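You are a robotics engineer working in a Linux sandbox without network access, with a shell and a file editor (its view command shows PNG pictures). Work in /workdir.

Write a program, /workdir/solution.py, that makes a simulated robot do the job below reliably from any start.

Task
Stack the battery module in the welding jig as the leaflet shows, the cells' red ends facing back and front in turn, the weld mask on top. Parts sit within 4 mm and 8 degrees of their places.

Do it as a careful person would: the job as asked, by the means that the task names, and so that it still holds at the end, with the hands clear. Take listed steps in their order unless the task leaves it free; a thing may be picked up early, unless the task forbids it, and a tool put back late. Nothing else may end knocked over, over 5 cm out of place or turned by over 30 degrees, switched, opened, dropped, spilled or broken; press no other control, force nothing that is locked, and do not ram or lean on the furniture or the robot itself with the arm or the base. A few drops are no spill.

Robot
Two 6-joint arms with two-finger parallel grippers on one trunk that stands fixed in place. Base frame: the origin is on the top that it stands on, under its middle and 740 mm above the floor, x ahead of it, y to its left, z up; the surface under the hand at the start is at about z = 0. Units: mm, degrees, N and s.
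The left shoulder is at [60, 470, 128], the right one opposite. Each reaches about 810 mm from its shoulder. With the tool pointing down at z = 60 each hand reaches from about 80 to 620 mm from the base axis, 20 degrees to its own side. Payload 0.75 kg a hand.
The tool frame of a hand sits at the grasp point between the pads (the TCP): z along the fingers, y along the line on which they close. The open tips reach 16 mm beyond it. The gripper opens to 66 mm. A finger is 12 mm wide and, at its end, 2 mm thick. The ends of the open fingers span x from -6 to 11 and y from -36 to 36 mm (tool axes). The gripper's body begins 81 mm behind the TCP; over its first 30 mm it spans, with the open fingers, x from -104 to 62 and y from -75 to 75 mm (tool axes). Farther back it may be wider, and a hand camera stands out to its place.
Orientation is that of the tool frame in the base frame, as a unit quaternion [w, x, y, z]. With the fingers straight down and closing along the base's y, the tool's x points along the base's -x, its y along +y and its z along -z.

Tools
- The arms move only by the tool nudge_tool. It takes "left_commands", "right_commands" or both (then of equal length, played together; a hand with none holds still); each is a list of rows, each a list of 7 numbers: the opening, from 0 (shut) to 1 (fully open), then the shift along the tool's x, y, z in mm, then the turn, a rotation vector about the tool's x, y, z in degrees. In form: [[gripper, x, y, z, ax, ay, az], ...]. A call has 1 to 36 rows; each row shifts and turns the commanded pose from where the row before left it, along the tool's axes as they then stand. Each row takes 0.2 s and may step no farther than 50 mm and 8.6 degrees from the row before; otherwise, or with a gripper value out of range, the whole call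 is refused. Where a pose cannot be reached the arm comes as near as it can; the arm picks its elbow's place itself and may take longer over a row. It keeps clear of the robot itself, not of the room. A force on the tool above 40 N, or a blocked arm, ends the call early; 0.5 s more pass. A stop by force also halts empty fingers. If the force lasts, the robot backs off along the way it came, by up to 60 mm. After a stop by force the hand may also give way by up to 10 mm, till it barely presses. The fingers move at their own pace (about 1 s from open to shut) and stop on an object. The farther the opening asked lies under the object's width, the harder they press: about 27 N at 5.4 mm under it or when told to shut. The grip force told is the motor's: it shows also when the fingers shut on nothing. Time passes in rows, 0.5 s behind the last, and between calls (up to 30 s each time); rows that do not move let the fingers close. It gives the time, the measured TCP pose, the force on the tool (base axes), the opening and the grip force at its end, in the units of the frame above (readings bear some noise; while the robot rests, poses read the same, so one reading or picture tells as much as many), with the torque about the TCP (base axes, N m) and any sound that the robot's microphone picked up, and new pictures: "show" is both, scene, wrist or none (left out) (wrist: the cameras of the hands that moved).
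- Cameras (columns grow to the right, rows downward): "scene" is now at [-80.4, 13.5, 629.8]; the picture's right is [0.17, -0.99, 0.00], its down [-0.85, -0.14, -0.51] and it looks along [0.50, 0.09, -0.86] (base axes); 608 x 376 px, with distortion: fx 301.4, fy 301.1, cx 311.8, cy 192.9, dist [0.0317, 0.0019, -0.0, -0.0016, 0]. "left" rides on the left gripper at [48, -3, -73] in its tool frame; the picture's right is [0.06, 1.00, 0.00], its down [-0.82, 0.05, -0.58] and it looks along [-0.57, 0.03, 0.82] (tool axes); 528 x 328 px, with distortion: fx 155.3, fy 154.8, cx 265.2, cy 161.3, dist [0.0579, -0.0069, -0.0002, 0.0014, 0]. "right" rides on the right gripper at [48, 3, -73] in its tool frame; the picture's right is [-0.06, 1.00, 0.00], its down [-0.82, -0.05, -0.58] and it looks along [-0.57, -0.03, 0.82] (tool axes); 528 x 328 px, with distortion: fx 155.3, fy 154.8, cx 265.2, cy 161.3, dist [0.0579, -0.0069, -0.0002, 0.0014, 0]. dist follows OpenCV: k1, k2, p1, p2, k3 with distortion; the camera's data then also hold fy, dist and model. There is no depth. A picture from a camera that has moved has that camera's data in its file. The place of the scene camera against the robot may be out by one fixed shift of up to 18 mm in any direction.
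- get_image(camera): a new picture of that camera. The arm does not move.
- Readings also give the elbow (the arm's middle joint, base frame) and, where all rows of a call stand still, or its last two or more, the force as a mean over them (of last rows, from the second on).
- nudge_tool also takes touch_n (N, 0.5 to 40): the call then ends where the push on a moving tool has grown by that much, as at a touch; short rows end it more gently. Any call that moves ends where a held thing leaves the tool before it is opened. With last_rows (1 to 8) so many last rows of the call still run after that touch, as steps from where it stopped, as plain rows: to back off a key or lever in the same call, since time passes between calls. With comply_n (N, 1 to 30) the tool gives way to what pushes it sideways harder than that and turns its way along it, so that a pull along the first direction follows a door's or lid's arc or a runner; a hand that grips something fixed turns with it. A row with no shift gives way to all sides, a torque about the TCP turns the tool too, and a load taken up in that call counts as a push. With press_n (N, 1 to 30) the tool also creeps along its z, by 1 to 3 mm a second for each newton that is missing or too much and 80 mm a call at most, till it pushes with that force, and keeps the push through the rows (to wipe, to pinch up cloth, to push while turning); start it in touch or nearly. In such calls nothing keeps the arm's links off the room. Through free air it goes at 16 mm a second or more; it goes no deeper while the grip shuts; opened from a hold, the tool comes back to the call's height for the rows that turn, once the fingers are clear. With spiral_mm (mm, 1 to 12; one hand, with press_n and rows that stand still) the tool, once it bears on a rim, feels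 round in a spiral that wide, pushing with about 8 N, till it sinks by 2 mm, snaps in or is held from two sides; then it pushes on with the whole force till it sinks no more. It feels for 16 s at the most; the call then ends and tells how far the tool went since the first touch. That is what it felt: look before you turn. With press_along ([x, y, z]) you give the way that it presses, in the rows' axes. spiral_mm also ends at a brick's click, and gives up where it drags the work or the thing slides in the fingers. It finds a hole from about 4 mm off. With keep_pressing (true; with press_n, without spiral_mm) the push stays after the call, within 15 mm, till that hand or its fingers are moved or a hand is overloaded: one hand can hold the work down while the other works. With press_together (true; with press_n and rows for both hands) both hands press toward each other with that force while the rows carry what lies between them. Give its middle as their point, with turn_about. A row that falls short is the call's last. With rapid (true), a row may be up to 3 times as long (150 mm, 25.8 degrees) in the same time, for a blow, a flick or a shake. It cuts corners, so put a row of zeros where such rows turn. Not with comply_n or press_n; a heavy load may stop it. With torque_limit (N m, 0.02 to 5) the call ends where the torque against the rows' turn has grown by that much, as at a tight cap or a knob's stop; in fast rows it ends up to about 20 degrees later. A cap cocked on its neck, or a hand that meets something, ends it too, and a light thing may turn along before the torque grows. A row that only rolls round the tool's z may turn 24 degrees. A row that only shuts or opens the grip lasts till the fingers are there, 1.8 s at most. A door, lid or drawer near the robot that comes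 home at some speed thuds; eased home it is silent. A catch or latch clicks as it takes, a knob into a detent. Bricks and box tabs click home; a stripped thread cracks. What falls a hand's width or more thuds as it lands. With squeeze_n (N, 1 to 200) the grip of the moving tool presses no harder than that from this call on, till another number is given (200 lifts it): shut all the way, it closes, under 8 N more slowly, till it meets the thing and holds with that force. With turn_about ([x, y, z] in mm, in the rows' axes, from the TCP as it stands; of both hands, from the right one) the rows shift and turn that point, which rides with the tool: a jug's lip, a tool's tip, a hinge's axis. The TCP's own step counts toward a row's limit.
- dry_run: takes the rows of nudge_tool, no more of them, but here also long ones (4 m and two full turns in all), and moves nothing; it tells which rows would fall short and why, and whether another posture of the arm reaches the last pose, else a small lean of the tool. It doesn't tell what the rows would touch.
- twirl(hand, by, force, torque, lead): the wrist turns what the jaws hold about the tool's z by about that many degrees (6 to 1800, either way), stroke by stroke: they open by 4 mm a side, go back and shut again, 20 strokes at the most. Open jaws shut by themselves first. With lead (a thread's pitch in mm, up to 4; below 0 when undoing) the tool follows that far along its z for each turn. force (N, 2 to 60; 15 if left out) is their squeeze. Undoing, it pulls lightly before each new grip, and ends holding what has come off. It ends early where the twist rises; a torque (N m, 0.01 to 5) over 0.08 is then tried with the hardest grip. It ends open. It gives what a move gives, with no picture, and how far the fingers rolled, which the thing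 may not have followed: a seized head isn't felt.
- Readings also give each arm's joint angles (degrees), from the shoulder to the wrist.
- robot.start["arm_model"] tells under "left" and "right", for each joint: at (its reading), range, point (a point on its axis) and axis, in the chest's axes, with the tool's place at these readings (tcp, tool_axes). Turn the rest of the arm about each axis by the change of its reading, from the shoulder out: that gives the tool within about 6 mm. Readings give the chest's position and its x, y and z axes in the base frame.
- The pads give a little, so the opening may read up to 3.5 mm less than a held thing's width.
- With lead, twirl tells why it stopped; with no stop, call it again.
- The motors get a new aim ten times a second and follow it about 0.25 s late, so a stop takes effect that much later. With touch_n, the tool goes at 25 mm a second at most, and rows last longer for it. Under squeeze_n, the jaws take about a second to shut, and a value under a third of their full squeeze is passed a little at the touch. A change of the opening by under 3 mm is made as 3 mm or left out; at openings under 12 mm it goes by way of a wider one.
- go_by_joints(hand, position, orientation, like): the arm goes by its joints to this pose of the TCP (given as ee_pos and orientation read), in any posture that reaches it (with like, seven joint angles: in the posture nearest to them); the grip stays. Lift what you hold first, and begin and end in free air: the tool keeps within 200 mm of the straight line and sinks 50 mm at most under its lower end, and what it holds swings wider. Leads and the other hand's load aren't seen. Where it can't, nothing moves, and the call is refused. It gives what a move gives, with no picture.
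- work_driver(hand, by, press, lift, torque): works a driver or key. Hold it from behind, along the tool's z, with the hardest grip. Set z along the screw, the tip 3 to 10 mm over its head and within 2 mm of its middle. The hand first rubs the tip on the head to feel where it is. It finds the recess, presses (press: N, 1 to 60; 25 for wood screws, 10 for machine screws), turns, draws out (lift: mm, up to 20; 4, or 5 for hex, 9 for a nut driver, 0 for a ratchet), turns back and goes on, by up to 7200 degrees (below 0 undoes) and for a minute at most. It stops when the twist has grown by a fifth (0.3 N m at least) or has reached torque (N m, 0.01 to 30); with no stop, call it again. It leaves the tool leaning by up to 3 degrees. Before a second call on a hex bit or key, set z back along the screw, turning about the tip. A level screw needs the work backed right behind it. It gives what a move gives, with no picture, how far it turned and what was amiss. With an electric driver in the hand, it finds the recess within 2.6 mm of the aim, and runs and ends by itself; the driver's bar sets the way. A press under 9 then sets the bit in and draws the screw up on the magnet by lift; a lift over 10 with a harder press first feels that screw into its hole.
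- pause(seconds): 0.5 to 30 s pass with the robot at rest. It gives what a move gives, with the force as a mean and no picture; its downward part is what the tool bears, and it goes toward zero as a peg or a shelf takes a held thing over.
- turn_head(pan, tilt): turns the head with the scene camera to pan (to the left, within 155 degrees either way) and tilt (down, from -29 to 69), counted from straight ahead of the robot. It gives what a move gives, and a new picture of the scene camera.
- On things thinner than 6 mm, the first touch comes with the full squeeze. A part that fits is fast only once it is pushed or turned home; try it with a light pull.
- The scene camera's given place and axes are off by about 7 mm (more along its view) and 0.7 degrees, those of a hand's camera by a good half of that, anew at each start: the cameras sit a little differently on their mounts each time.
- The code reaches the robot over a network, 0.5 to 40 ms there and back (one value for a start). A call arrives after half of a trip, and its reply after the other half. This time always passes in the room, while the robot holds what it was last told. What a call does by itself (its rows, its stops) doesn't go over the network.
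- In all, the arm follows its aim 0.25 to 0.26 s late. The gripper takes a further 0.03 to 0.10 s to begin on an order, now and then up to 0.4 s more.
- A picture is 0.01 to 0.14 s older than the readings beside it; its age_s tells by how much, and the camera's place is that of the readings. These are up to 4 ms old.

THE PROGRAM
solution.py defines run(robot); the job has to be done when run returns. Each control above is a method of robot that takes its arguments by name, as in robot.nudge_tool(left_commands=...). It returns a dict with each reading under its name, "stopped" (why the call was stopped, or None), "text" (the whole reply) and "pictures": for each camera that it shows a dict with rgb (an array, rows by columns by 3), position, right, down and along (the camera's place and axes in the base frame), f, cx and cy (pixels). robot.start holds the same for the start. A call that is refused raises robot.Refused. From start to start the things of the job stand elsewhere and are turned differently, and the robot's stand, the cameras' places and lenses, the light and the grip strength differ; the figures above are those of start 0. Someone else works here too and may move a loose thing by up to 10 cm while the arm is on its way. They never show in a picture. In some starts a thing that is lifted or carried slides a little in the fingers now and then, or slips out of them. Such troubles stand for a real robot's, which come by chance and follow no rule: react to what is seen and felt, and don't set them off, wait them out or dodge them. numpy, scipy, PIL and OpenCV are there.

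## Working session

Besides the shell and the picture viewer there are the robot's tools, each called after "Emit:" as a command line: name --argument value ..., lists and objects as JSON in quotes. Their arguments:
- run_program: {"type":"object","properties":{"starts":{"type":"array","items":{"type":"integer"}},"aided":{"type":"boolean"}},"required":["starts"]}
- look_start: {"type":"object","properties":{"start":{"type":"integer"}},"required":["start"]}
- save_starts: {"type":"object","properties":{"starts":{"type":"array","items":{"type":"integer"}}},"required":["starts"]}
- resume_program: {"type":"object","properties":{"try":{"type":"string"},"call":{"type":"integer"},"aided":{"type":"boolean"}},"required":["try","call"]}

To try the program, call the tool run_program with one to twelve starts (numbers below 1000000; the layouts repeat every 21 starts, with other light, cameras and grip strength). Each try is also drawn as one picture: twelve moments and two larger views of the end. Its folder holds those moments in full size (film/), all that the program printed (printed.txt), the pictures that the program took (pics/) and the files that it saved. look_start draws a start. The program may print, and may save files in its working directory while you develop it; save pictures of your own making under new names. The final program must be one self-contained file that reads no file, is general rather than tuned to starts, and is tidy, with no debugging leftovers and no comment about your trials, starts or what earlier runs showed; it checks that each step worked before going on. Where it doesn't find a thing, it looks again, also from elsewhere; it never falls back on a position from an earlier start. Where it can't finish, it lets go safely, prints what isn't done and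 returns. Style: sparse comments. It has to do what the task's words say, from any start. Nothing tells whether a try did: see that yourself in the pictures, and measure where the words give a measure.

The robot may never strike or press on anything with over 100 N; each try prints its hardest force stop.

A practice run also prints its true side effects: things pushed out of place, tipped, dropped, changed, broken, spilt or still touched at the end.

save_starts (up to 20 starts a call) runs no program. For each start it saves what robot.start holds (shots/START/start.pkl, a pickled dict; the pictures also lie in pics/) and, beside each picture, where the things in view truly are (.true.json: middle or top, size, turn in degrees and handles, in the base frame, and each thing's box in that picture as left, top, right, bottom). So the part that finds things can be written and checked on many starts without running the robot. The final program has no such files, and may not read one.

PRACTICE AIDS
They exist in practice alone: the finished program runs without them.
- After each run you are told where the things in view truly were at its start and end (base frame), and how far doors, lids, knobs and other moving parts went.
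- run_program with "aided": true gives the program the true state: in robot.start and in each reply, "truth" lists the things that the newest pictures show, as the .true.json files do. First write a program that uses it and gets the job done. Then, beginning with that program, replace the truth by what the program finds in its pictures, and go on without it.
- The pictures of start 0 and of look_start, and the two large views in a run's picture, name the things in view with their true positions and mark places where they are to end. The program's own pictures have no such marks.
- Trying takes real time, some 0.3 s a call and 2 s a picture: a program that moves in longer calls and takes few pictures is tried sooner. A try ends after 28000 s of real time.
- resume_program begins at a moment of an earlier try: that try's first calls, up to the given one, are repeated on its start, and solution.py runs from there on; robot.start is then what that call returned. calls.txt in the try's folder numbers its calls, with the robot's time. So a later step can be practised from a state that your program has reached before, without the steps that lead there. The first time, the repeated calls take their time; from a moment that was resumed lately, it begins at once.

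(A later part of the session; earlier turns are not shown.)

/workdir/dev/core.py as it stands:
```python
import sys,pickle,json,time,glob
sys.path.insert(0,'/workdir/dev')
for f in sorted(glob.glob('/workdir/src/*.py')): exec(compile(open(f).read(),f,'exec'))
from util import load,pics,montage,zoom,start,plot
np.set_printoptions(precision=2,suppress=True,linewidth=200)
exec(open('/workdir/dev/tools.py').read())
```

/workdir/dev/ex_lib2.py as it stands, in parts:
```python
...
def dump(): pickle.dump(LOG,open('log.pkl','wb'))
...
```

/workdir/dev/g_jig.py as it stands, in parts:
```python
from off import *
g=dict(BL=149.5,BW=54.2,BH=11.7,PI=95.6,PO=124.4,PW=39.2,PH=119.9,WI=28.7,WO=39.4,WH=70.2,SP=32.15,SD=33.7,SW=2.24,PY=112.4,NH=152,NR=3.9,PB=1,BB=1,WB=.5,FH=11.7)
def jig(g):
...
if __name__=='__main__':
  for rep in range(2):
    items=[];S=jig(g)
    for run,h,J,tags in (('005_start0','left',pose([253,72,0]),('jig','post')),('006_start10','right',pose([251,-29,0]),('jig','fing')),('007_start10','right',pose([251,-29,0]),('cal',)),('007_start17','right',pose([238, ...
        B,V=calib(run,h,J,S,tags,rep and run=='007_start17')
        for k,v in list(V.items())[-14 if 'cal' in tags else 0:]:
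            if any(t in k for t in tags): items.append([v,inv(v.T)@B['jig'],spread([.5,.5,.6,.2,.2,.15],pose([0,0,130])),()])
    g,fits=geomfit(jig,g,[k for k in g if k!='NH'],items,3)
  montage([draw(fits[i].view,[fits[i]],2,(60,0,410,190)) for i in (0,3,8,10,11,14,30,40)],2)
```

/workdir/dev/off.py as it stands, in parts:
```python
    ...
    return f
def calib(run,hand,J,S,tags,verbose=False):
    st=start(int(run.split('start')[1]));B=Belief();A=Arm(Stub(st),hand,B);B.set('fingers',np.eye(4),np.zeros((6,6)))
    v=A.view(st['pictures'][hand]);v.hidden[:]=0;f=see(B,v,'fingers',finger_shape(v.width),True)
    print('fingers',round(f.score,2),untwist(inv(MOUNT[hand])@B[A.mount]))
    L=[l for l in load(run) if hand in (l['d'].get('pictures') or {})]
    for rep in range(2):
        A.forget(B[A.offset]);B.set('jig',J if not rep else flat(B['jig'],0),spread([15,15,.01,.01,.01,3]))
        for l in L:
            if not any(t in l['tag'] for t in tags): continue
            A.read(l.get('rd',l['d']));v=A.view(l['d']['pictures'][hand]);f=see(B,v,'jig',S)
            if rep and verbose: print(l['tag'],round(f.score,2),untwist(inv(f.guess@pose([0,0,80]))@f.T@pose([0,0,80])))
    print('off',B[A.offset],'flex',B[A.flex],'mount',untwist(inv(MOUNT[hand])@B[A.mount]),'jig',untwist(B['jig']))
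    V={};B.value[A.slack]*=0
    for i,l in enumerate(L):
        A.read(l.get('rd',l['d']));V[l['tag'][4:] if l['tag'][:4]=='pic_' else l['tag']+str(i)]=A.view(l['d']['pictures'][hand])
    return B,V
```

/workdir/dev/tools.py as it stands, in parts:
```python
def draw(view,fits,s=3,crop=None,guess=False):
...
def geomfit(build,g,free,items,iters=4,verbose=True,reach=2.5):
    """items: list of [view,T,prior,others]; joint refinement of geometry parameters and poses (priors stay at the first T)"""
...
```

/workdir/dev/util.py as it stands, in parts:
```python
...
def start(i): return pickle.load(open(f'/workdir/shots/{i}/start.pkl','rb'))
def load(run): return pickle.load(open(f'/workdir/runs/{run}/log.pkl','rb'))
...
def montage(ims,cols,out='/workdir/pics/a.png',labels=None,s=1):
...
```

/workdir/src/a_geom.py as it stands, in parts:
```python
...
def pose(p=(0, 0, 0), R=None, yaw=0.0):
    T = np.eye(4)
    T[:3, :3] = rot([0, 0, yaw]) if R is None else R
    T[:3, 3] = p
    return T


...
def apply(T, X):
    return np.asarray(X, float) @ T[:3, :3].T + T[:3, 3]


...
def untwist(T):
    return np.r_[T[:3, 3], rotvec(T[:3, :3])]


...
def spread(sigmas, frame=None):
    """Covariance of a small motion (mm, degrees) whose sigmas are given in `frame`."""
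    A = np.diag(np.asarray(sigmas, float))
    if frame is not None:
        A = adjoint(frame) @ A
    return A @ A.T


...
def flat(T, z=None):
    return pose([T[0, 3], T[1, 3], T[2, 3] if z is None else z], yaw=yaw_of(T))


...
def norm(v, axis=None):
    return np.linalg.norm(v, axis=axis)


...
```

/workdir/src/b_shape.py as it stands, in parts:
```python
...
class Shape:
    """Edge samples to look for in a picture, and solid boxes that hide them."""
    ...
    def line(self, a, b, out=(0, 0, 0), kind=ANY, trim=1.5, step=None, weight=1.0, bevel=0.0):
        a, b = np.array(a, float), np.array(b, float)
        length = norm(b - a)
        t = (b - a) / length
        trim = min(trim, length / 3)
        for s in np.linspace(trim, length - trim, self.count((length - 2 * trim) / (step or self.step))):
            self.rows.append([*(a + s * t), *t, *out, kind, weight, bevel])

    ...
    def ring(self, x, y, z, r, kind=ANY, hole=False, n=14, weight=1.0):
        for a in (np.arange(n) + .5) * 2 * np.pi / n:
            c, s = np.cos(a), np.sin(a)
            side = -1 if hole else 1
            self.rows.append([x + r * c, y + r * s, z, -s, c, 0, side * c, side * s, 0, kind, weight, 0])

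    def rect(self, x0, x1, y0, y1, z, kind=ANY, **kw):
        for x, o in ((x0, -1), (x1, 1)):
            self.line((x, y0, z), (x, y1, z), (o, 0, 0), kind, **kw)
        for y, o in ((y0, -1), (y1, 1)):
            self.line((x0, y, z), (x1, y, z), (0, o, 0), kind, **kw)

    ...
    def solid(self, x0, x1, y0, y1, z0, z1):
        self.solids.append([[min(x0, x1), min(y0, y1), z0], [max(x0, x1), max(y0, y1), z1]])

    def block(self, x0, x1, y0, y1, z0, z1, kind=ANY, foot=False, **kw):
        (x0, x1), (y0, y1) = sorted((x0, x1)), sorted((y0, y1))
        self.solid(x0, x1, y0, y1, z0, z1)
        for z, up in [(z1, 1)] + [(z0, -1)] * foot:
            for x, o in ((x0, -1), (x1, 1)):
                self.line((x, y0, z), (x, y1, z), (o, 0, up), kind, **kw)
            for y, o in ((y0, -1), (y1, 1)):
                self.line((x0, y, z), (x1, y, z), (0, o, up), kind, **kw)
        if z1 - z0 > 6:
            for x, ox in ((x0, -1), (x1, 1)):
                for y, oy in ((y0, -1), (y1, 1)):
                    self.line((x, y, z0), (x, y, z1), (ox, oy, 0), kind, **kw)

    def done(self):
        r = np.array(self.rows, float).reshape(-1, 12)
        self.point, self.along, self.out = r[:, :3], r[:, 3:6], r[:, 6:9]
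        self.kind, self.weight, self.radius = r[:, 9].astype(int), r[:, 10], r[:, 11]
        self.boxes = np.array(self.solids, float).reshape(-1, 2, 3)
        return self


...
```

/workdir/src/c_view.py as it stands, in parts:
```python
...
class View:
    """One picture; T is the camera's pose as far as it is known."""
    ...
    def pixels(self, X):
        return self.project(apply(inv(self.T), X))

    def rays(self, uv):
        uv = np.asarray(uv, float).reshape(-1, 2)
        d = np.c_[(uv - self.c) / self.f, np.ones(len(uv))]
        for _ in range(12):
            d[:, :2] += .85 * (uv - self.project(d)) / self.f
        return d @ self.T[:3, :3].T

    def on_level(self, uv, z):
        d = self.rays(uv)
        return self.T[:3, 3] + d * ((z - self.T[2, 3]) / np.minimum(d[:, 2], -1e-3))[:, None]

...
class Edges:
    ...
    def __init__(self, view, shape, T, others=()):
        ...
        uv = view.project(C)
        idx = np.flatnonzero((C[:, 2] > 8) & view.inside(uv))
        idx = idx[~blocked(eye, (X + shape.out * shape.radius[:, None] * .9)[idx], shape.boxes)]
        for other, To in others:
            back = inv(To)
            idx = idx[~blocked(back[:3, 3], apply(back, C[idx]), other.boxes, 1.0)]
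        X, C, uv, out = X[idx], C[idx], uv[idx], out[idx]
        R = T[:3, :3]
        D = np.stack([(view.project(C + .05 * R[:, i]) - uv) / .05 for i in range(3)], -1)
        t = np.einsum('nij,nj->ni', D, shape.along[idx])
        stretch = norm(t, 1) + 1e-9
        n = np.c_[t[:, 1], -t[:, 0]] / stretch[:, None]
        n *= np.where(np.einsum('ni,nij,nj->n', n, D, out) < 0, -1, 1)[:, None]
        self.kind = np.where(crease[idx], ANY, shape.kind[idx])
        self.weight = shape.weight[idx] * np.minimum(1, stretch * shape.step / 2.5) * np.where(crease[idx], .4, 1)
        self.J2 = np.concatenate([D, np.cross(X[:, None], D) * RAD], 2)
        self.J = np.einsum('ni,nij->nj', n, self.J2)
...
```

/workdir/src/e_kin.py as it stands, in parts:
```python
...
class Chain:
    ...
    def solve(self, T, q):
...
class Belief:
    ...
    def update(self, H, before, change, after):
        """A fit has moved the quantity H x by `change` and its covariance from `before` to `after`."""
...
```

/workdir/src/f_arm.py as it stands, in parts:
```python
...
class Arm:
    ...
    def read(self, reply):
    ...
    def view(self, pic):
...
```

View /workdir/pics/a.png

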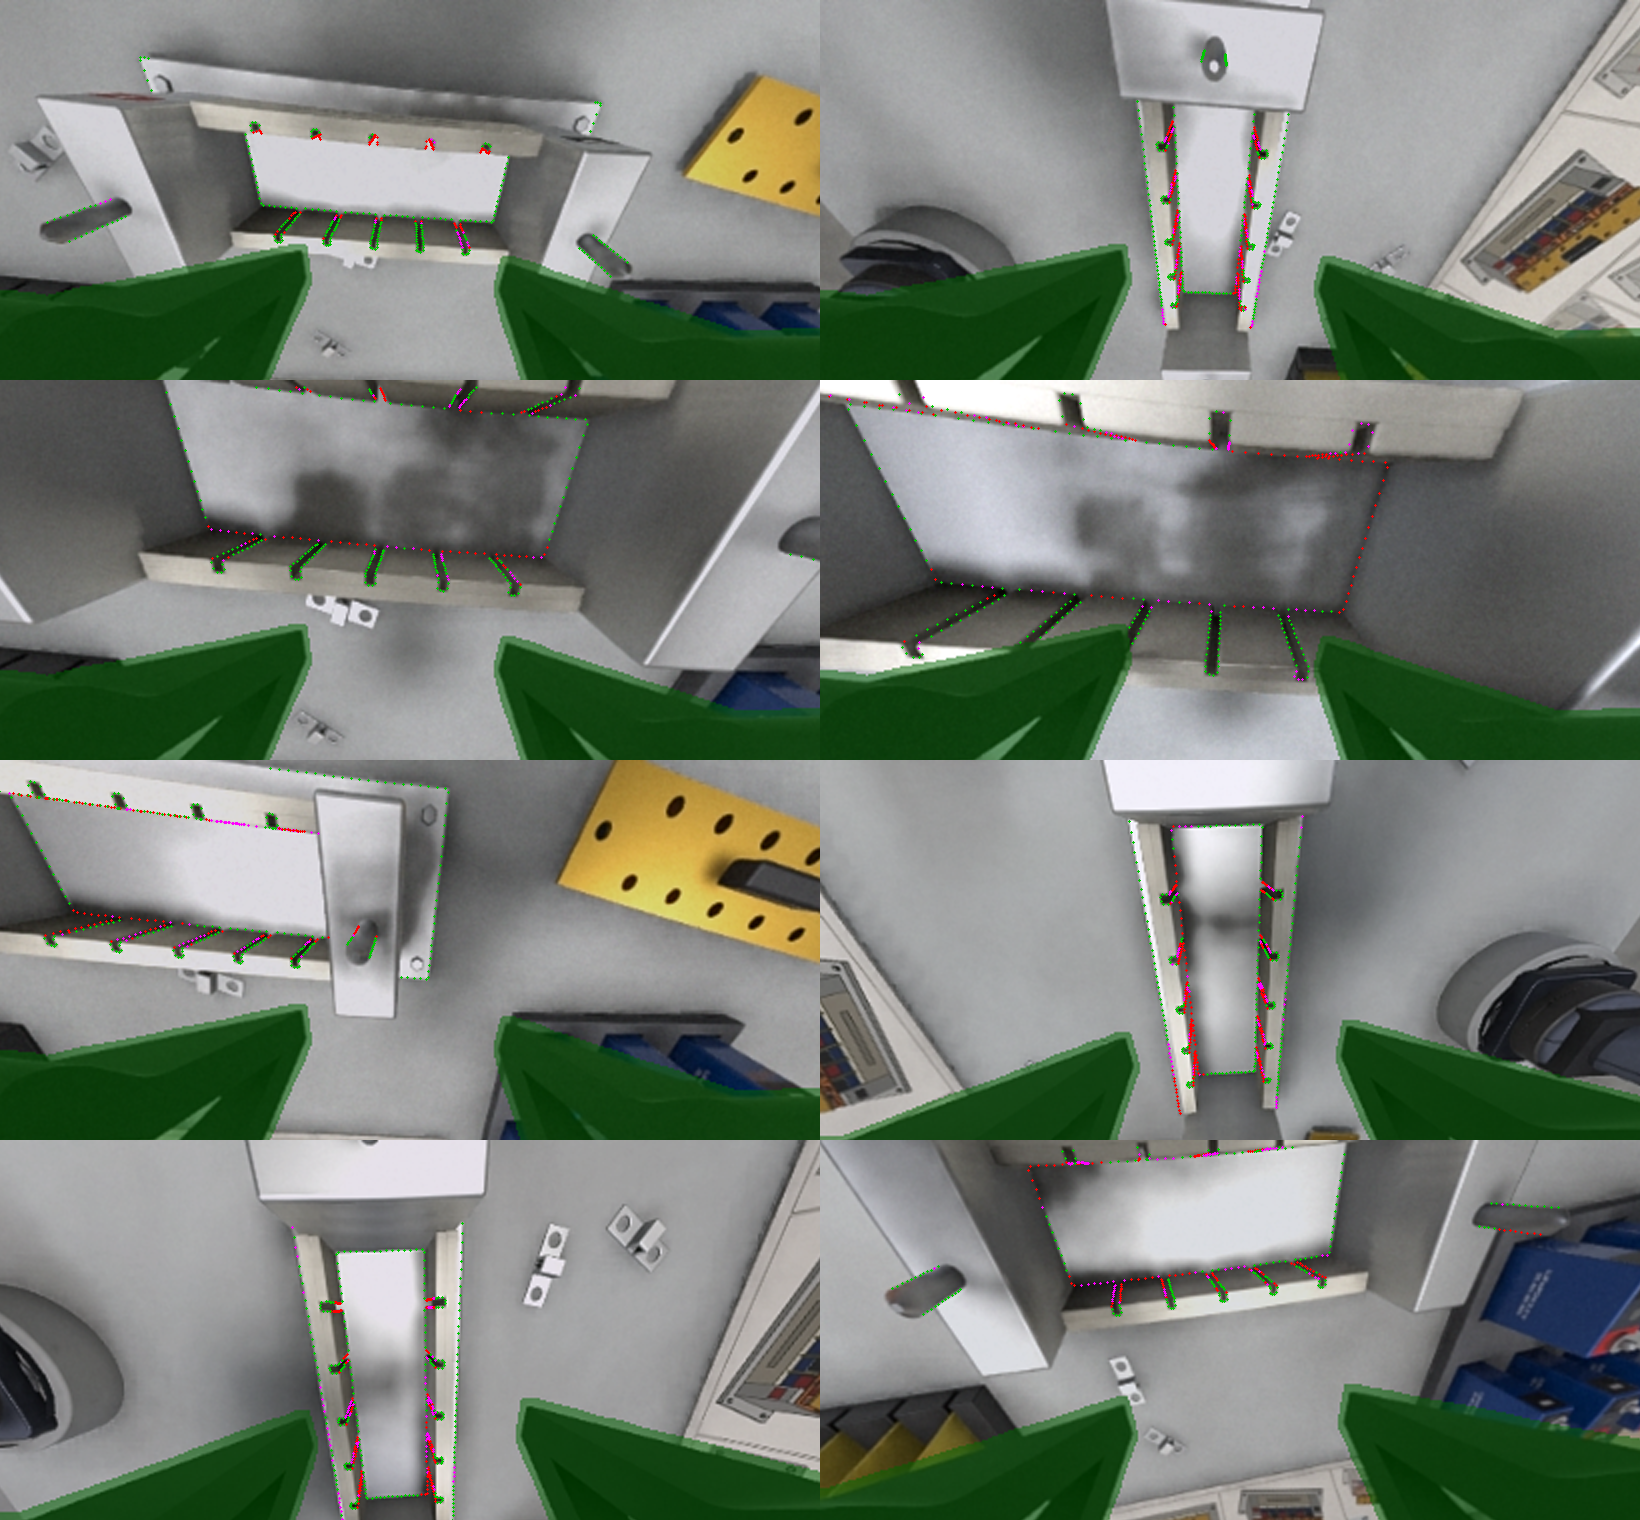

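```bash
cd /workdir/dev; python3 - <<'E'
s=open('g_jig.py').read()
s=s.replace("PB=1,BB=1,WB=.5,FH=11.7","PB=.8,BB=.8,WB=0,FH=10.4").replace("if k!='NH'","if k not in('NH','PB','BB','WB')").replace("rep and run=='007_start17'","False")
s=s.replace("  montage(","  pickle.dump(g,open('jig.pkl','wb'))\n  montage(").replace("range(2)","range(3)")
open('g_jig.py','w').write(s)
E
python3 g_jig.py | grep -v -e '^ ' -e fingers | tail -6
cat > mkviews.py <<'E'
from g_jig import *
S=jig(pickle.load(open('jig.pkl','rb')));out={}
for run,h,J,tags in (('005_start0','left',pose([253,72,0]),('jig','post')),('006_start10','right',pose([251,-29,0]),('jig','fing'))):
    B,V=calib(run,h,J,S,tags)
    for k,v in V.items():
        v.arm=None;out[h[0]+k]=v
pickle.dump({k:v.__dict__ for k,v in out.items()},open('views.pkl','wb'))
E
python3 mkviews.py
cat >> tools.py <<'E'
def views():
    out={}
    for k,d in pickle.load(open('/workdir/dev/views.pkl','rb')).items():
        v=View.__new__(View);v.__dict__=d;out[k]=v
    return out
def ortho(v,T,z,w,h,s):
    """top-down resampling about frame T at height z; image right=-y, up=+x"""
    a,b=np.meshgrid(-(np.arange(w*s)/s-w/2),-(np.arange(h*s)/s-h/2));X=apply(T,np.stack([b,a,a*0+z],-1))
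    im=np.clip(cv2.remap(v.rgb,v.pixels(X).astype('float32'),None,cv2.INTER_CUBIC),0,255).astype('uint8')
    for y in range(-(w//20)*10,w//2,10): cv2.line(im,(int((w/2-y)*s),0),(int((w/2-y)*s),10 if y%50 else 20),(255,0,255),1)
    for x in range(-(h//20)*10,h//2,10): cv2.line(im,(0,int((h/2-x)*s)),(10 if x%50 else 20,int((h/2-x)*s)),(255,0,255),1)
    return im
def tri(*obs):
    A=np.zeros((3,3));b=np.zeros(3)
    for v,uv in obs:
        d=v.rays(uv)[0];d/=norm(d);P=np.eye(3)-np.outer(d,d);A+=P;b+=P@v.T[:3,3]
    return np.linalg.solve(A,b)
E
python3 - <<'E'
from core import *
V=views()
m=lambda k,x,y,ox,oy:(V[k],((x-ox)/2+60,(y-oy)/2))
print('mask corner',tri(m('lmask0',589,59,0,0),m('lmask1',1472,83,820,0)),tri(m('lmask0',545,200,0,0),m('lmask1',1402,250,820,0)))
print('handle',tri(m('lmask0',373,149,0,0),m('lmask1',1186,201,820,0)))
for z in (20,24,28): print(z,V['lmask0'].on_level([[60+589/2,59/2],[60+545/2,100],[60+33,84],[60+51/2,97/2],[60+541/2,137/2]],z)[:,:2].round(1).tolist())
print('car',V['rcar0'].on_level([[60+117/2,(935-760)/2],[60+670/2,(902-760)/2],[60+177/2,120],[60+620/2,213/2]],3))
print('term',V['lterm0'].on_level([[60+(1179-820)/2,(548-380)/2],[60+(1256-820)/2,(492-380)/2]],2))
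print('link',V['rlink0'].on_level([[398/1.5,141/1.5],[402/1.5,207/1.5]],2))
for i in (0,10):
    t=json.load(open(glob.glob(f'/workdir/shots/{i}/pics/*scene.true.json')[0]));t=t if isinstance(t,list) else t
    print(str(t)[:1500] if i==0 else [(x['name'],x.get('middle'),x.get('turn')) for x in (t if isinstance(t,list) else t['things'])])
E
```

```text
off [-0.24  0.35 -0.44 -1.23 -0.76  0.96] flex [ 0.    0.   -0.05  0.28  0.39  0.4 ] mount [ 2.09  2.05 -6.45 -0.16  0.37 -0.09] jig [256.58  72.33  -0.    -0.     0.     0.57]
off [-0.3  -0.23 -0.33  3.5   0.53 -2.23] flex [ 0.   -0.01 -0.    0.27  0.46  0.4 ] mount [-2.33 -4.74  1.85 -0.15  0.37 -0.23] jig [239.07 -23.34  -0.    -0.    -0.     0.14]
off [ 0.47 -0.61  0.2   3.26  0.49 -2.61] flex [ 0.    0.   -0.04  0.29  0.32  0.39] mount [-2.17 -4.38  1.97 -0.25  0.36 -0.21] jig [233.65 -22.85  -0.     0.    -0.     1.37]
off [ 0.57  0.18 -0.39 -1.24 -0.15  1.29] flex [ 0.    0.02 -0.02  0.22  0.31  0.4 ] mount [-1.65 -0.53  3.56 -0.21 -0.06 -0.06] jig [249.26 -30.37  -0.     0.     0.     0.2 ]
BL=149.93(0.14) BW=54.37(0.06) BH=10.50(0.29) PI=96.26(0.08) PO=125.45(0.09) PW=39.88(0.04) PH=118.43(0.14) WI=28.92(0.03) WO=40.18(0.04) WH=68.97(0.18) SP=32.27(0.03) SD=33.81(0.05) SW=2.26(0.02) PY=113.04(0.10) NR=3.95(0.02) FH=10.40(7.07)
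BL=149.92(0.14) BW=54.38(0.06) BH=10.49(0.29) PI=96.29(0.08) PO=125.45(0.09) PW=39.94(0.04) PH=118.38(0.14) WI=28.92(0.03) WO=40.17(0.04) WH=68.97(0.18) SP=32.27(0.03) SD=33.82(0.05) SW=2.26(0.02) PY=113.04(0.10) NR=3.95(0.02) FH=9.98(7.07)
fingers 0.78 [ 2.19  1.98 -6.57  0.05  0.29 -0.11]
off [-0.23  0.38 -0.47 -1.24 -0.77  0.96] flex [ 0.    0.   -0.05  0.29  0.4   0.4 ] mount [ 2.06  2.05 -6.47 -0.16  0.38 -0.08] jig [256.62  72.03  -0.    -0.     0.     0.56]
fingers 0.75 [-2.15 -4.73  1.77 -0.02  0.28 -0.22]
off [-0.35 -0.18 -0.42  3.5   0.54 -2.25] flex [ 0.   -0.01 -0.    0.27  0.46  0.4 ] mount [-2.32 -4.75  1.85 -0.15  0.36 -0.23] jig [239.53 -23.06  -0.    -0.    -0.     0.13]
mask corner [229.11 552.3   22.39] [285.6  542.16  23.07]
handle [245.02 455.59  48.66]
20 [[228.7, 553.6], [286.5, 543.6], [240.4, 297.8], [213.5, 314.0], [255.2, 537.1]]
24 [[228.6, 551.8], [285.1, 542.0], [240.1, 301.6], [213.8, 317.5], [254.6, 535.7]]
28 [[228.6, 550.0], [283.8, 540.5], [239.7, 305.4], [214.1, 320.9], [253.9, 534.3]]
car [[ 301.61 -353.14    3.  ]
 [  57.98 -309.3     3.  ]
 [ 297.49 -321.47    3.  ]
 [  73.08 -280.92    3.  ]]
term [[128.41 341.8    2.  ]
 [134.29 373.79   2.  ]]
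link [[  71.03 -178.29    2.  ]
 [  88.33 -150.89    2.  ]]
{'time_s': 0.0, 'things': [{'name': 'small battery cell', 'centre': [363.0, 453.0, 65.0], 'size': [28.0, 56.0, 120.0], 'yaw': -88.0, 'tilt': 0, 'foot_top_z': [5.0, 124.0], 'box': [135, 100, 170, 147]}, {'name': 'small battery cell', 'centre': [365.0, 391.0, 65.0], 'size': [28.0, 56.0, 120.0], 'yaw': -88.0, 'tilt': 0, 'foot_top_z': [5.0, 124.0], 'box': [162, 104, 195, 151]}, {'name': 'small battery cell', 'centre': [368.0, 329.0, 65.0], 'size': [28.0, 56.0, 120.0], 'yaw': -88.0, 'tilt': 0, 'foot_top_z': [5.0, 124.0], 'box': [190, 106, 220, 153]}, {'name': 'small battery cell', 'centre': [467.0, 457.0, 65.0], 'size': [28.0, 56.0, 120.0], 'yaw': -88.0, 'tilt': 0, 'foot_top_z': [5.0, 124.0], 'box': [153, 70, 185, 112]}, {'name': 'small battery cell', 'centre': [469.0, 395.0, 65.0], 'size': [28.0, 56.0, 120.0], 'yaw': -88.0, 'tilt': 0, 'foot_top_z': [5.0, 124.0], 'box': [178, 73, 208, 119]}, {'name': 'small battery cell', 'centre': [472.0, 333.0, 65.0], 'size': [28.0, 56.0, 120.0], 'yaw': -88.0, 'tilt': 0, 'foot_top_z': [5.0, 124.0], 'box': [204, 76, 230, 122]}, {'name': 'insulating plate', 'centre': [412.0, -143.0, 57.0], 'size': [3.0, 66.0, 102.0], 'yaw': -92.0, 'tilt': 1, 'foot_top_z': [6.0, 108.0], 'box': [398, 122, 411, 170]}, {'name': 'insulating plate', 'centre': [411.0, -179.0, 57.0], 'size': [3.0, 66.0, 102.0], 'yaw': -92.0, 'tilt': 1, 'foot_top_z': [6.0, 108.0], 'box': [413, 129, 427, 172]}, {'name': 'insulating plate', 'centre': [410.0, -215.0, 57.0], 'size': [3.0, 66.0
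[('small battery cell', None, None), ('small battery cell', None, None), ('small battery cell', None, None), ('small battery cell', None, None), ('small battery cell', None, None), ('small battery cell', None, None), ('insulating plate', None, None), ('insulating plate', None, None), ('insulating plate', None, None), ('insulating plate', None, None), ('insulating plate', None, None), ('link carrier', None, None), ('cell link', None, None), ('cell link', None, None), ('cell link', None, None), ('cell link', None, None)]
```

```bash
cd /workdir/dev; cat > g_parts.py <<'E'
from core import *
V=views();SP=32.3
def mask(g):
    globals().update(g);s=Shape()
    s.solid(-W,W,-L,L,Z-4,Z);s.rect(-W,W,-L,L,Z,WARM,step=5)
    for e in(-1,1):
        s.ring(0,e*PY,Z,PR,WARM,True,10)
        for k in np.arange(-2.5,3): s.ring(e*HX,k*HP,Z,HR,WARM,True,10)
    s.block(-GW,GW,-GL,GL,Z,GZ,DARK,bevel=2)
    return s.done()
def carrier(g):
    globals().update(g);s=Shape()
    s.solid(-W,W,-L,L,0,Z);s.rect(-W,W,-L,L,Z,WARM,step=5)
    for e in(-1,1):
        s.ring(0,e*PY,Z,PR,WARM,True,10)
        s.ring(-SX,e*SY,SZ,SR,WARM,True,12)
        s.rod(-SX,e*SY,SZ+2,11,TR)
        for k in np.arange(-2.5,3): s.ring(e*HX,k*HP,Z,HR,WARM,True,14)
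        s.block(B0,B1,e*B2,e*B3,Z,BZ,DARK if e>0 else RED)
    s.block(-GW,GW,-GL,GL,Z,GZ,step=6)
    for k in range(-2,3):
        e=1 if k%2 else -1
        s.block(e*GW,e*RX,k*HP-RW,k*HP+RW,Z,RZ)
    return s.done()
def link(g,col=ANY,knob=ANY):
    globals().update(g);s=Shape(1.5)
    s.solid(-W,W,-L,L,0,Z);s.rect(-W,W,-L,L,Z,col,trim=1)
    for e in(-1,1): s.ring(0,e*HY,Z,HR,col,True,14)
    s.block(-KW,KW,-KL,KL,Z,KZ,knob,trim=1,bevel=.5)
    return s.done()
def cell(g):
    globals().update(g);s=Shape()
    s.block(-L,L,-W,W,0,H,BLUE,bevel=1.0,step=4)
    for e in(-1,1):
        s.ring(e*DX,0,DZ,DR,BRIGHT,n=18);s.rod(e*DX,0,DZ+2,DZ+8,TR);s.solid(e*DX-2.2,e*DX+2.2,-2.2,2.2,H,119)
    s.ring(0,0,VZ,VR,BRIGHT,n=10)
    s.line((RX,-W+2,H),(RX,W-2,H),(-1,0,0),RED)
    return s.done()
def run(build,g,T,names,fix=(),sig=(5,5,.01,.01,.01,3),others=lambda v:(),iters=5):
    items=[]
    for rep in range(2):
        S=build(g)
        if not rep:
            f=Fit(V[names[0]],S,inv(V[names[0]].T)@T,spread(sig),others(V[names[0]]));T=V[names[0]].T@f.T
        else: T=flat(np.mean([it[0].T@it[1] for it in items],0),T[2,3])
        items=[[V[k],inv(V[k].T)@T,spread([1,1,.5,.25,.25,.5]),others(V[k])] for k in names]
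        g,fits=geomfit(build,g,[k for k in g if k not in fix],items,iters,verbose=rep)
    print(np.array([untwist(inv(T)@f.view.T@f.T) for f in fits]))
    out=[]
    for f in fits:
        c=f.edges.uv.mean(0) if hasattr(f,'edges') else (264,100);s=2 if np.ptp(f.edges.uv,axis=0).max()>120 else 4
        w,h=800//s,380//s;out.append(draw(f.view,[f],s,(int(np.clip(c[0]-w/2,0,528-w)),int(np.clip(c[1]-h/2,0,328-h)),w,h)))
    return out
ims=[]
ims+=run(mask,dict(W=29.5,L=127,Z=22.5,PY=113,PR=4.7,HX=18,HP=32.3,HR=4.3,GW=6,GL=27,GZ=48),pose([234.3,425.5,0],yaw=-10.7),['lmask0','lmask1','lmask2','lterm0','lpost'])[:2]
ims+=run(carrier,dict(W=30,L=124,Z=3,PY=113,PR=4.7,HX=18,HP=32.3,HR=8.5,GW=5,GL=103,GZ=13,SX=18,SY=113,SZ=5,SR=7.5,TR=3,B0=9,B1=28,B2=104,B3=122,BZ=6,RX=29,RW=1,RZ=9),pose([185.3,-301.2,0],yaw=79.8),['rcar0','rcar1','rcar2','rcar3','rcar4','rcar5'])[1:5:3]
ims+=run(link,dict(W=7.5,L=24,Z=2,HY=16.15,HR=4.3,KW=7,KL=4.5,KZ=15),pose([79.7,-164.6,0],yaw=-32.3),['rlink0','rlink1','rlink2'],sig=(2,2,.01,.01,.01,3))[1:]
ims+=run(lambda g:link(g,WARM,DARK),dict(W=7.5,L=24,Z=2,HY=16.15,HR=4.3,KW=7,KL=4.5,KZ=15),pose([131.3,357.8,0],yaw=-10.4),['lterm0','lterm1','lcell1'],sig=(2,2,.01,.01,.01,3))[:2]
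montage(ims,2)
E
python3 g_parts.py
```

```text
W=29.22(0.11) L=124.85(0.45) Z=20.36(0.58) PY=112.95(0.43) PR=3.85(0.11) HX=18.08(0.08) HP=32.36(0.12) HR=4.05(0.04) GW=6.68(0.06) GL=29.45(0.17) GZ=43.54(0.52)
  scores [0.65 0.73 0.71 0.65 0.78]
W=29.22(0.11) L=124.84(0.45) Z=20.36(0.58) PY=112.94(0.43) PR=3.84(0.11) HX=18.07(0.08) HP=32.36(0.12) HR=4.06(0.04) GW=6.69(0.06) GL=29.54(0.16) GZ=43.47(0.52)
  scores [0.65 0.74 0.71 0.67 0.78]
[[-0.72  0.2   0.06  0.01  0.1  -0.02]
 [-0.    0.06 -0.21 -0.    0.11  0.01]
 [ 0.85  0.39  0.03  0.03  0.02  0.04]
 [ 0.66 -0.43  0.27  0.15  0.05 -0.23]
 [-0.54 -0.43 -0.18  0.06 -0.04  0.11]]Traceback (most recent call last):
  File "/workdir/dev/g_parts.py", line 56, in <module>
    ims+=run(carrier,dict(W=30,L=124,Z=3,PY=113,PR=4.7,HX=18,HP=32.3,HR=8.5,GW=5,GL=103,GZ=13,SX=18,SY=113,SZ=5,SR=7.5,TR=3,B0=9,B1=28,B2=104,B3=122,BZ=6,RX=29,RW=1,RZ=9),pose([185.3,-301.2,0],yaw=79.8),['rcar0','rcar1','rcar2','rcar3','rcar4','rcar5'])[1:5:3]
         ~~~^^^^^^^^^^^^^^^^^^^^^^^^^^^^^^^^^^^^^^^^^^^^^^^^^^^^^^^^^^^^^^^^^^^^^^^^^^^^^^^^^^^^^^^^^^^^^^^^^^^^^^^^^^^^^^^^^^^^^^^^^^^^^^^^^^^^^^^^^^^^^^^^^^^^^^^^^^^^^^^^^^^^^^^^^^^^^^^^^^^^^^^^^^^^^^^^^^^^^^^^^^^^^^^^^^^^^^^^^^^^^^^^^^^^^^^^^^^^^^^^^
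  File "/workdir/dev/g_parts.py", line 47, in run
    g,fits=geomfit(build,g,[k for k in g if k not in fix],items,iters,verbose=rep)
           ~~~~~~~^^^^^^^^^^^^^^^^^^^^^^^^^^^^^^^^^^^^^^^^^^^^^^^^^^^^^^^^^^^^^^^^
  File "<string>", line 23, in geomfit
  File "/workdir/dev/g_parts.py", line 23, in carrier
    s.block(e*GW,e*RX,k*HP-RW,k*HP+RW,Z,RZ)
    ~~~~~~~^^^^^^^^^^^^^^^^^^^^^^^^^^^^^^^^
  File "/workdir/src/b_shape.py", line 59, in block
    self.line((x, y, z0), (x, y, z1), (ox, oy, 0), kind, **kw)
    ~~~~~~~~~^^^^^^^^^^^^^^^^^^^^^^^^^^^^^^^^^^^^^^^^^^^^^^^^^
  File "/workdir/src/b_shape.py", line 22, in line
    for s in np.linspace(trim, length - trim, self.count((length - 2 * trim) / (step or self.step))):
                                              ~~~~~~~~~~^^^^^^^^^^^^^^^^^^^^^^^^^^^^^^^^^^^^^^^^^^^
  File "<string>", line 22, in <lambda>
StopIteration
```

View /workdir/pics/a.png

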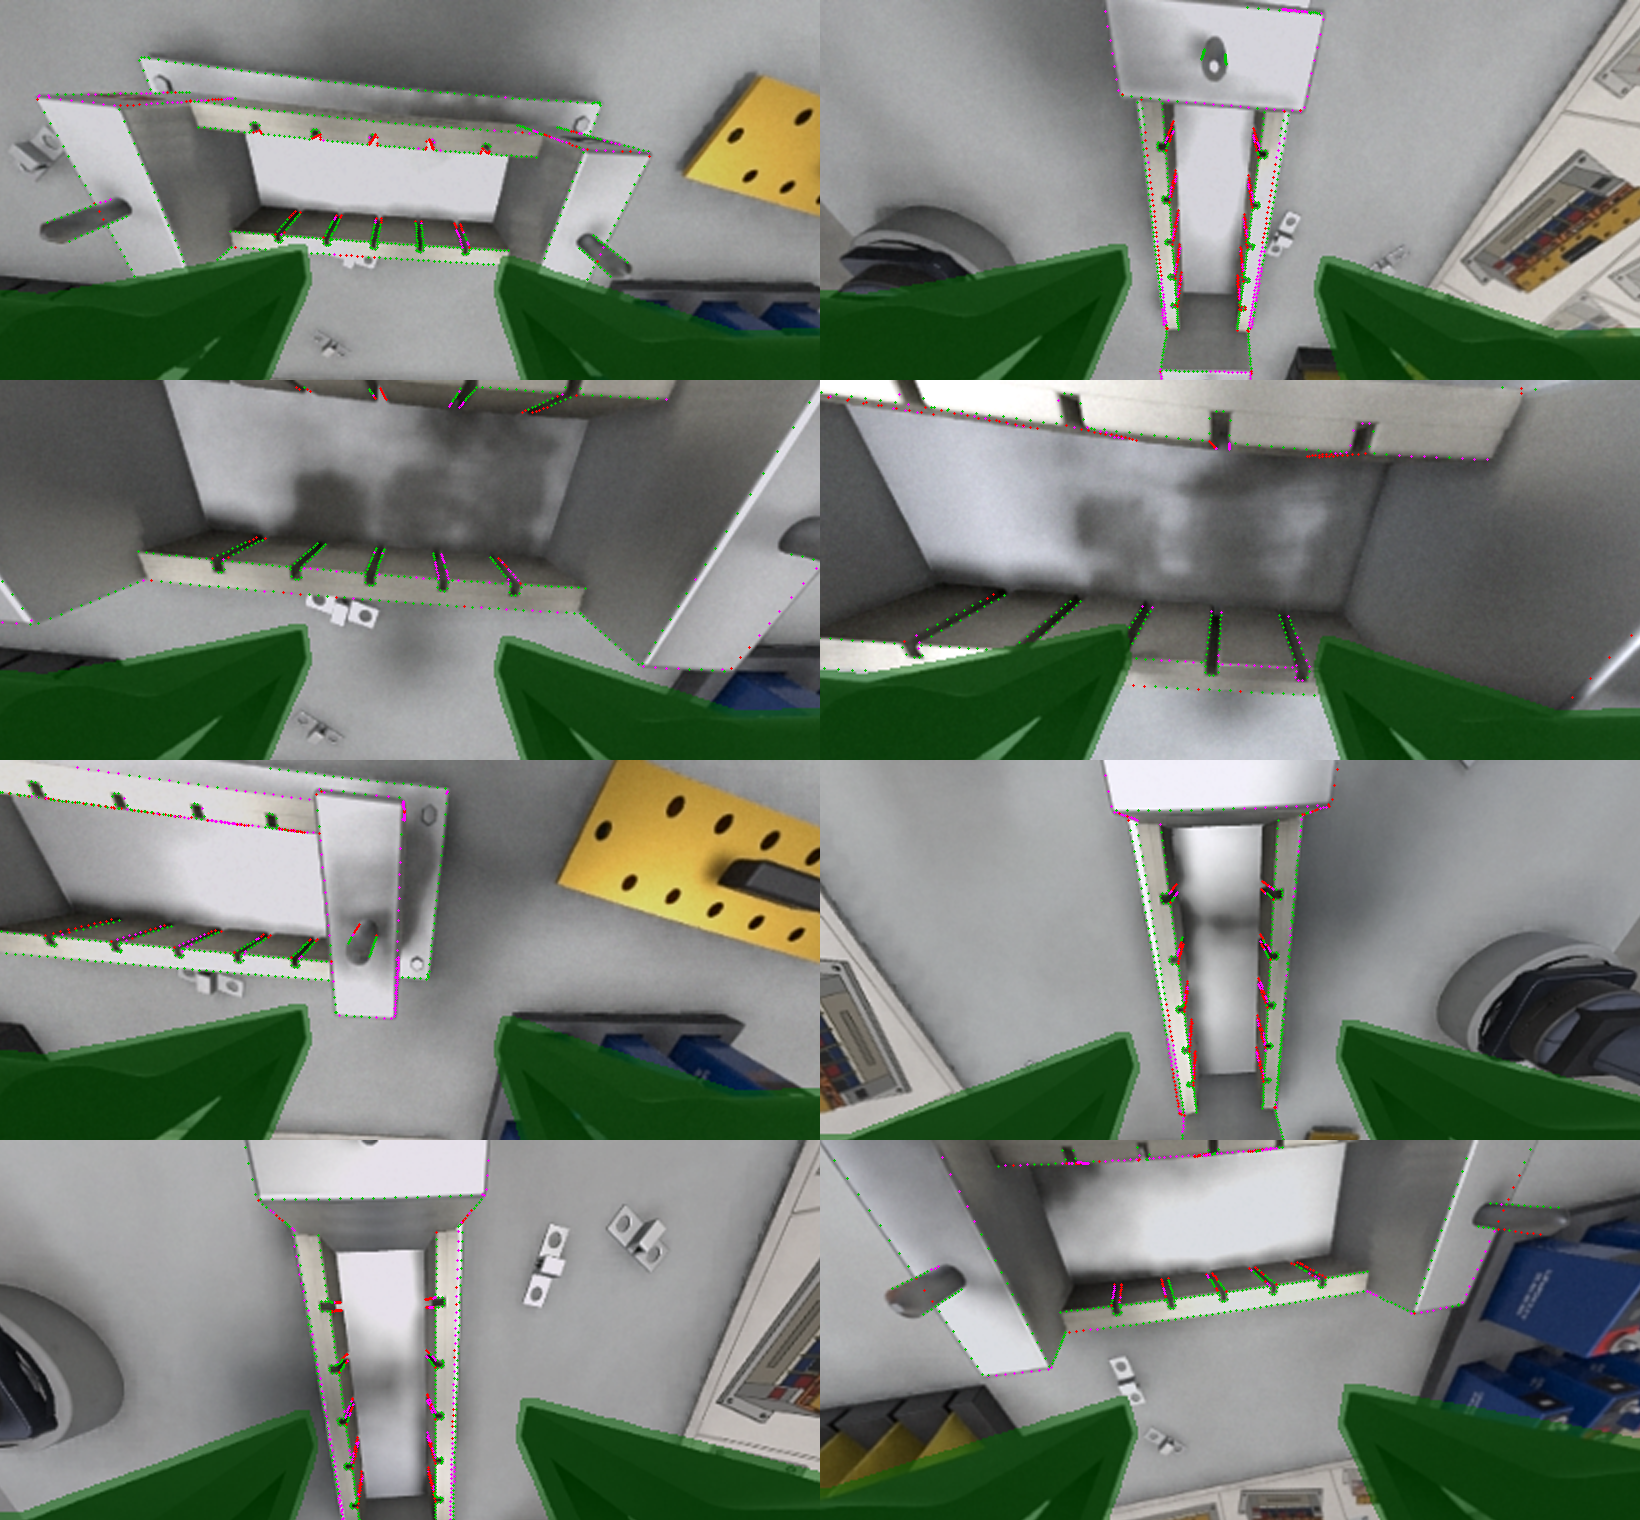

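```bash
cd /workdir/dev; sed -i 's/if z1 - z0 > 6:/if z1 - z0 > 8:/' ../src/b_shape.py; python3 - <<'E'
s=open('g_parts.py').read()
s=s.replace("verbose=rep)","verbose=False)").replace("    print(np.array([untwist(inv(T)@f.view.T@f.T) for f in fits]))","    print({k:round(float(v),2) for k,v in g.items()},np.array([f.score for f in fits]),untwist(T))")
s=s.replace("montage(ims,2)","""ims+=run(cell,dict(L=28,W=14,H=106,DX=18,DZ=108,DR=7.5,TR=2.8,VZ=106,VR=4,RX=10),pose([368,395,5],yaw=3),['lcell0','lcell1','lcell2','lcell3'],sig=(6,6,.01,.01,.01,2))[:2]
montage(ims,2)""")
open('g_parts.py','w').write(s)
E
python3 g_parts.py && echo ok
```

```text
{'W': 29.22, 'L': 124.84, 'Z': 20.36, 'PY': 112.94, 'PR': 3.84, 'HX': 18.07, 'HP': 32.36, 'HR': 4.06, 'GW': 6.69, 'GL': 29.54, 'GZ': 43.47} [0.65 0.74 0.71 0.67 0.78] [234.77 425.47  -0.     0.     0.   -10.69]
{'W': 30.23, 'L': 125.58, 'Z': 2.91, 'PY': 113.84, 'PR': 4.15, 'HX': 18.16, 'HP': 32.5, 'HR': 8.3, 'GW': 5.14, 'GL': 102.82, 'GZ': 12.76, 'SX': 18.05, 'SY': 113.76, 'SZ': 4.25, 'SR': 6.68, 'TR': 3.0, 'B0': 8.56, 'B1': 28.29, 'B2': 104.5, 'B3': 123.41, 'BZ': 7.65, 'RX': 29.46, 'RW': 1.08, 'RZ': 9.2} [0.71 0.7  0.7  0.68 0.72 0.64] [ 186.16 -301.7     0.      0.      0.     79.66]
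{'W': 7.21, 'L': 24.02, 'Z': -0.11, 'HY': 16.3, 'HR': 4.42, 'KW': 7.12, 'KL': 4.68, 'KZ': 13.63} [0.69 0.62 0.43] [  80.49 -164.27   -0.      0.      0.    -32.15]
{'W': 7.48, 'L': 24.17, 'Z': 2.15, 'HY': 16.3, 'HR': 4.16, 'KW': 7.51, 'KL': 5.31, 'KZ': 15.26} [0.68 0.68 0.6 ] [131.17 357.97   0.     0.     0.   -10.92]
{'L': 28.24, 'W': 14.39, 'H': 108.29, 'DX': 18.29, 'DZ': 111.69, 'DR': 6.68, 'TR': 3.23, 'VZ': 107.32, 'VR': 4.13, 'RX': 9.68} [0.7  0.62 0.54 0.57] [371.3  395.4    5.     0.     0.     2.72]
ok
```

View /workdir/pics/a.png

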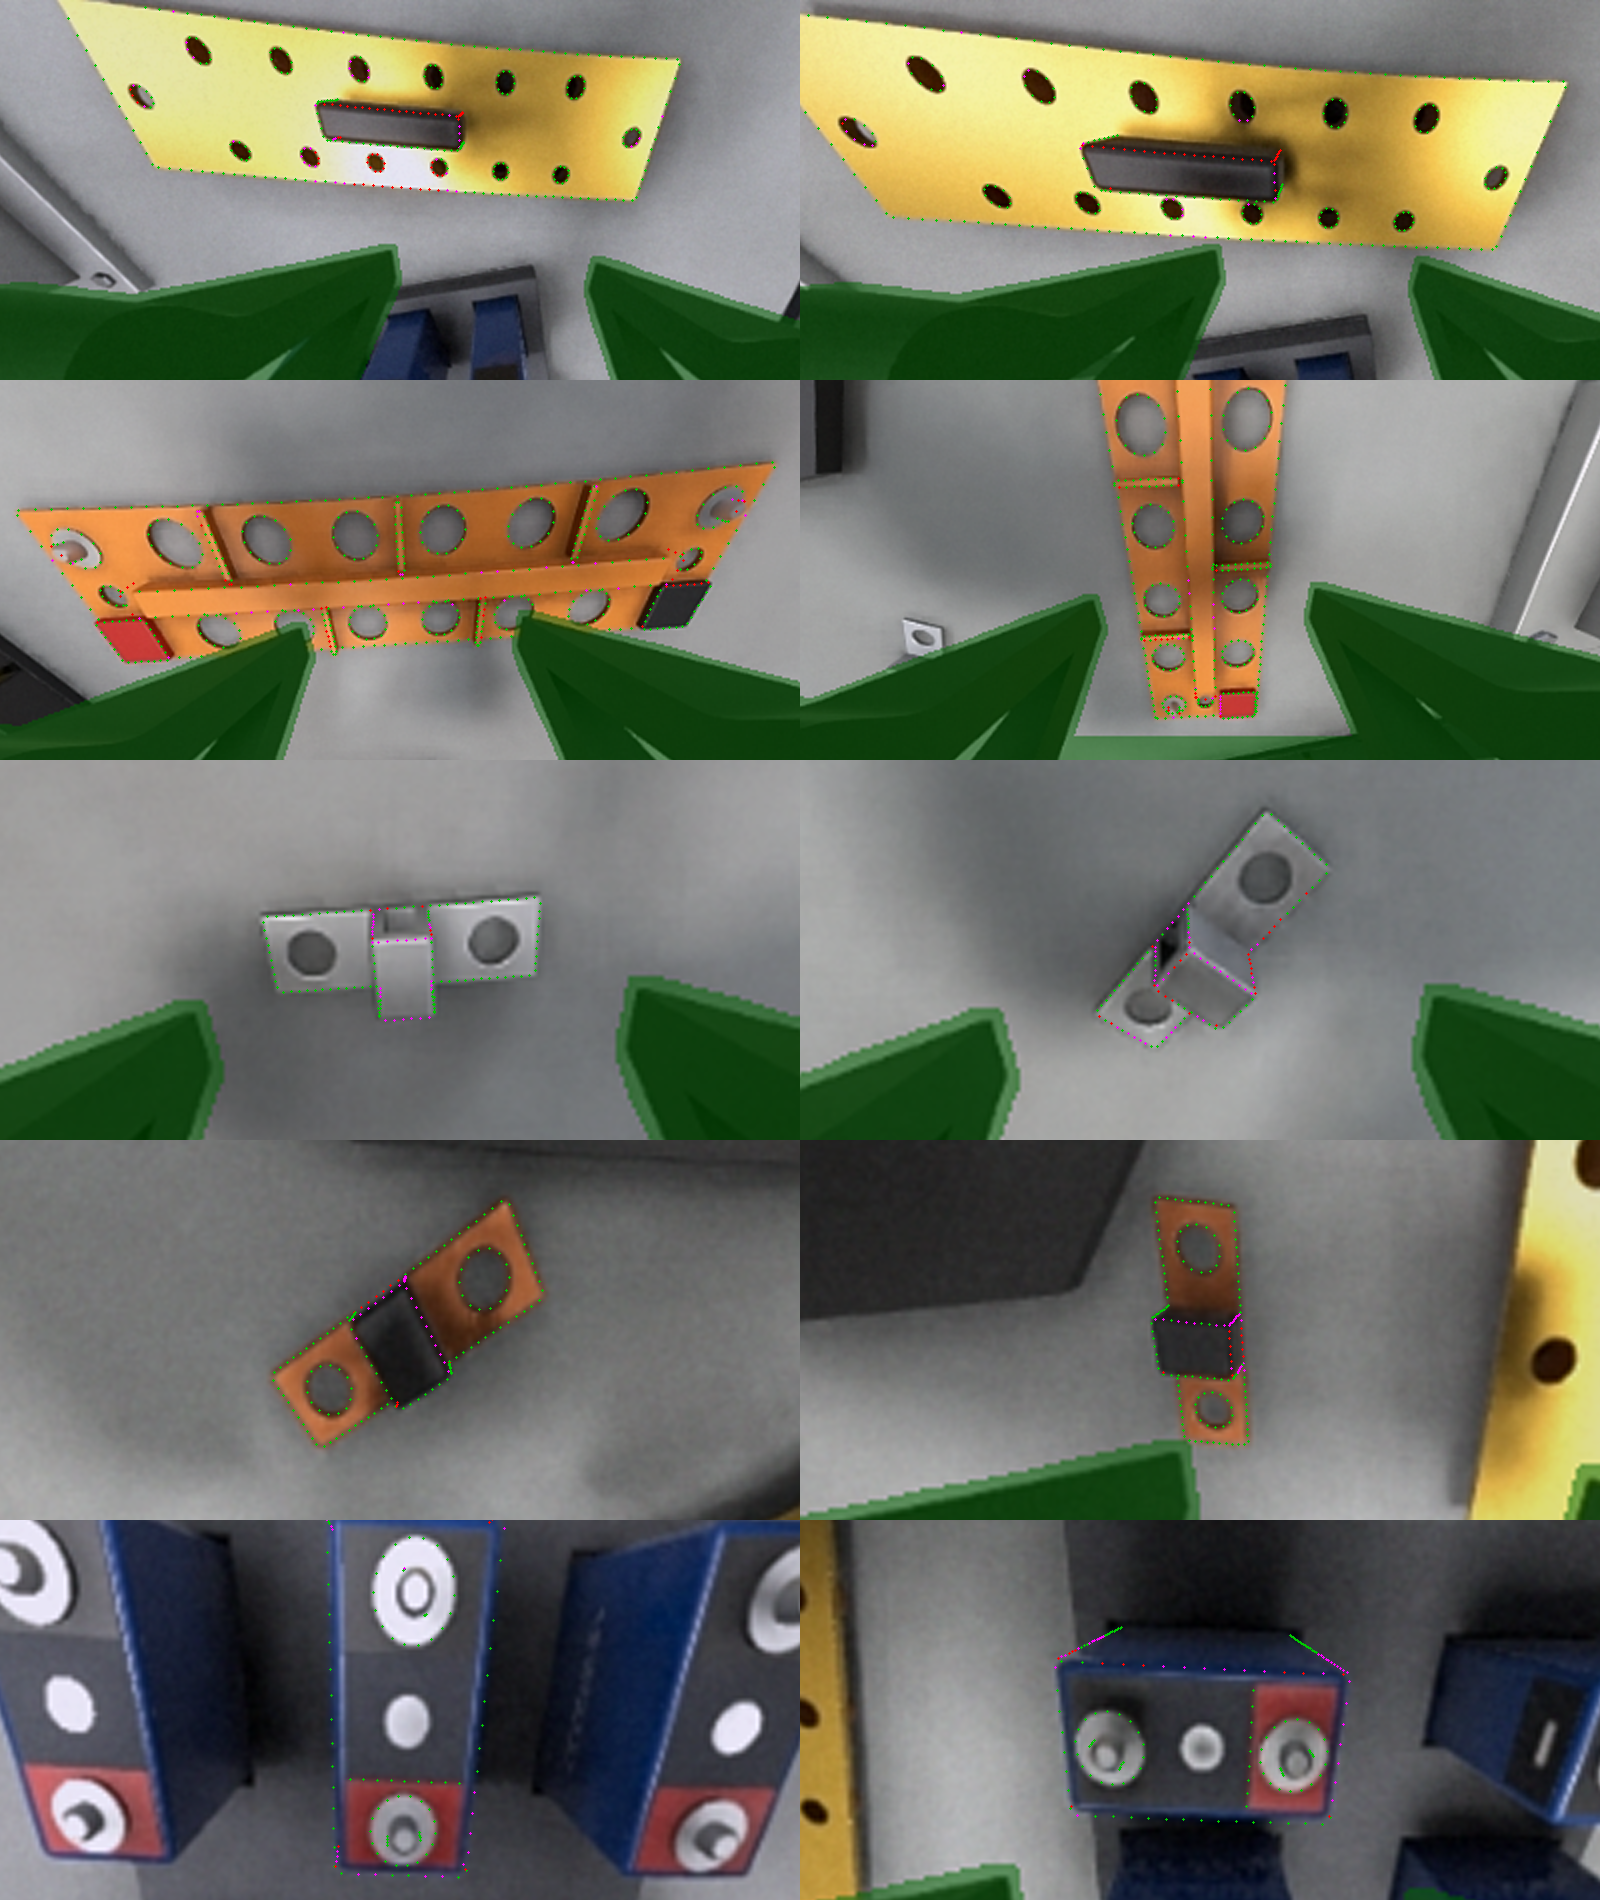

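```bash
cd /workdir
cd dev; python3 - <<'E'
from core import *
montage([start(i)['pictures']['scene']['rgb'] for i in (0,4,8,13,17,18)],2,s=1.3)
m=start(0)['arm_model']['left'];print(m['range'],m['point'],m['at'])
E
```

```text
[[-175.0, 175.0], [-104.0, 70.0], [0.0, 0.0], [2.0, 178.0], [-175.0, 175.0], [-105.0, 126.0], [-175.0, 175.0]] [[60.0, 470.0, -48.0], [60.0, 470.0, 0.0], [60.0, 470.0, 0.0], [98.4, 439.9, 302.0], [253.4, 318.5, 337.0], [330.9, 257.8, 354.5], [329.2, 259.1, 249.8]] [38.08, -2.06, 0.0, 81.98, 0.01, 101.26, 37.92]
```

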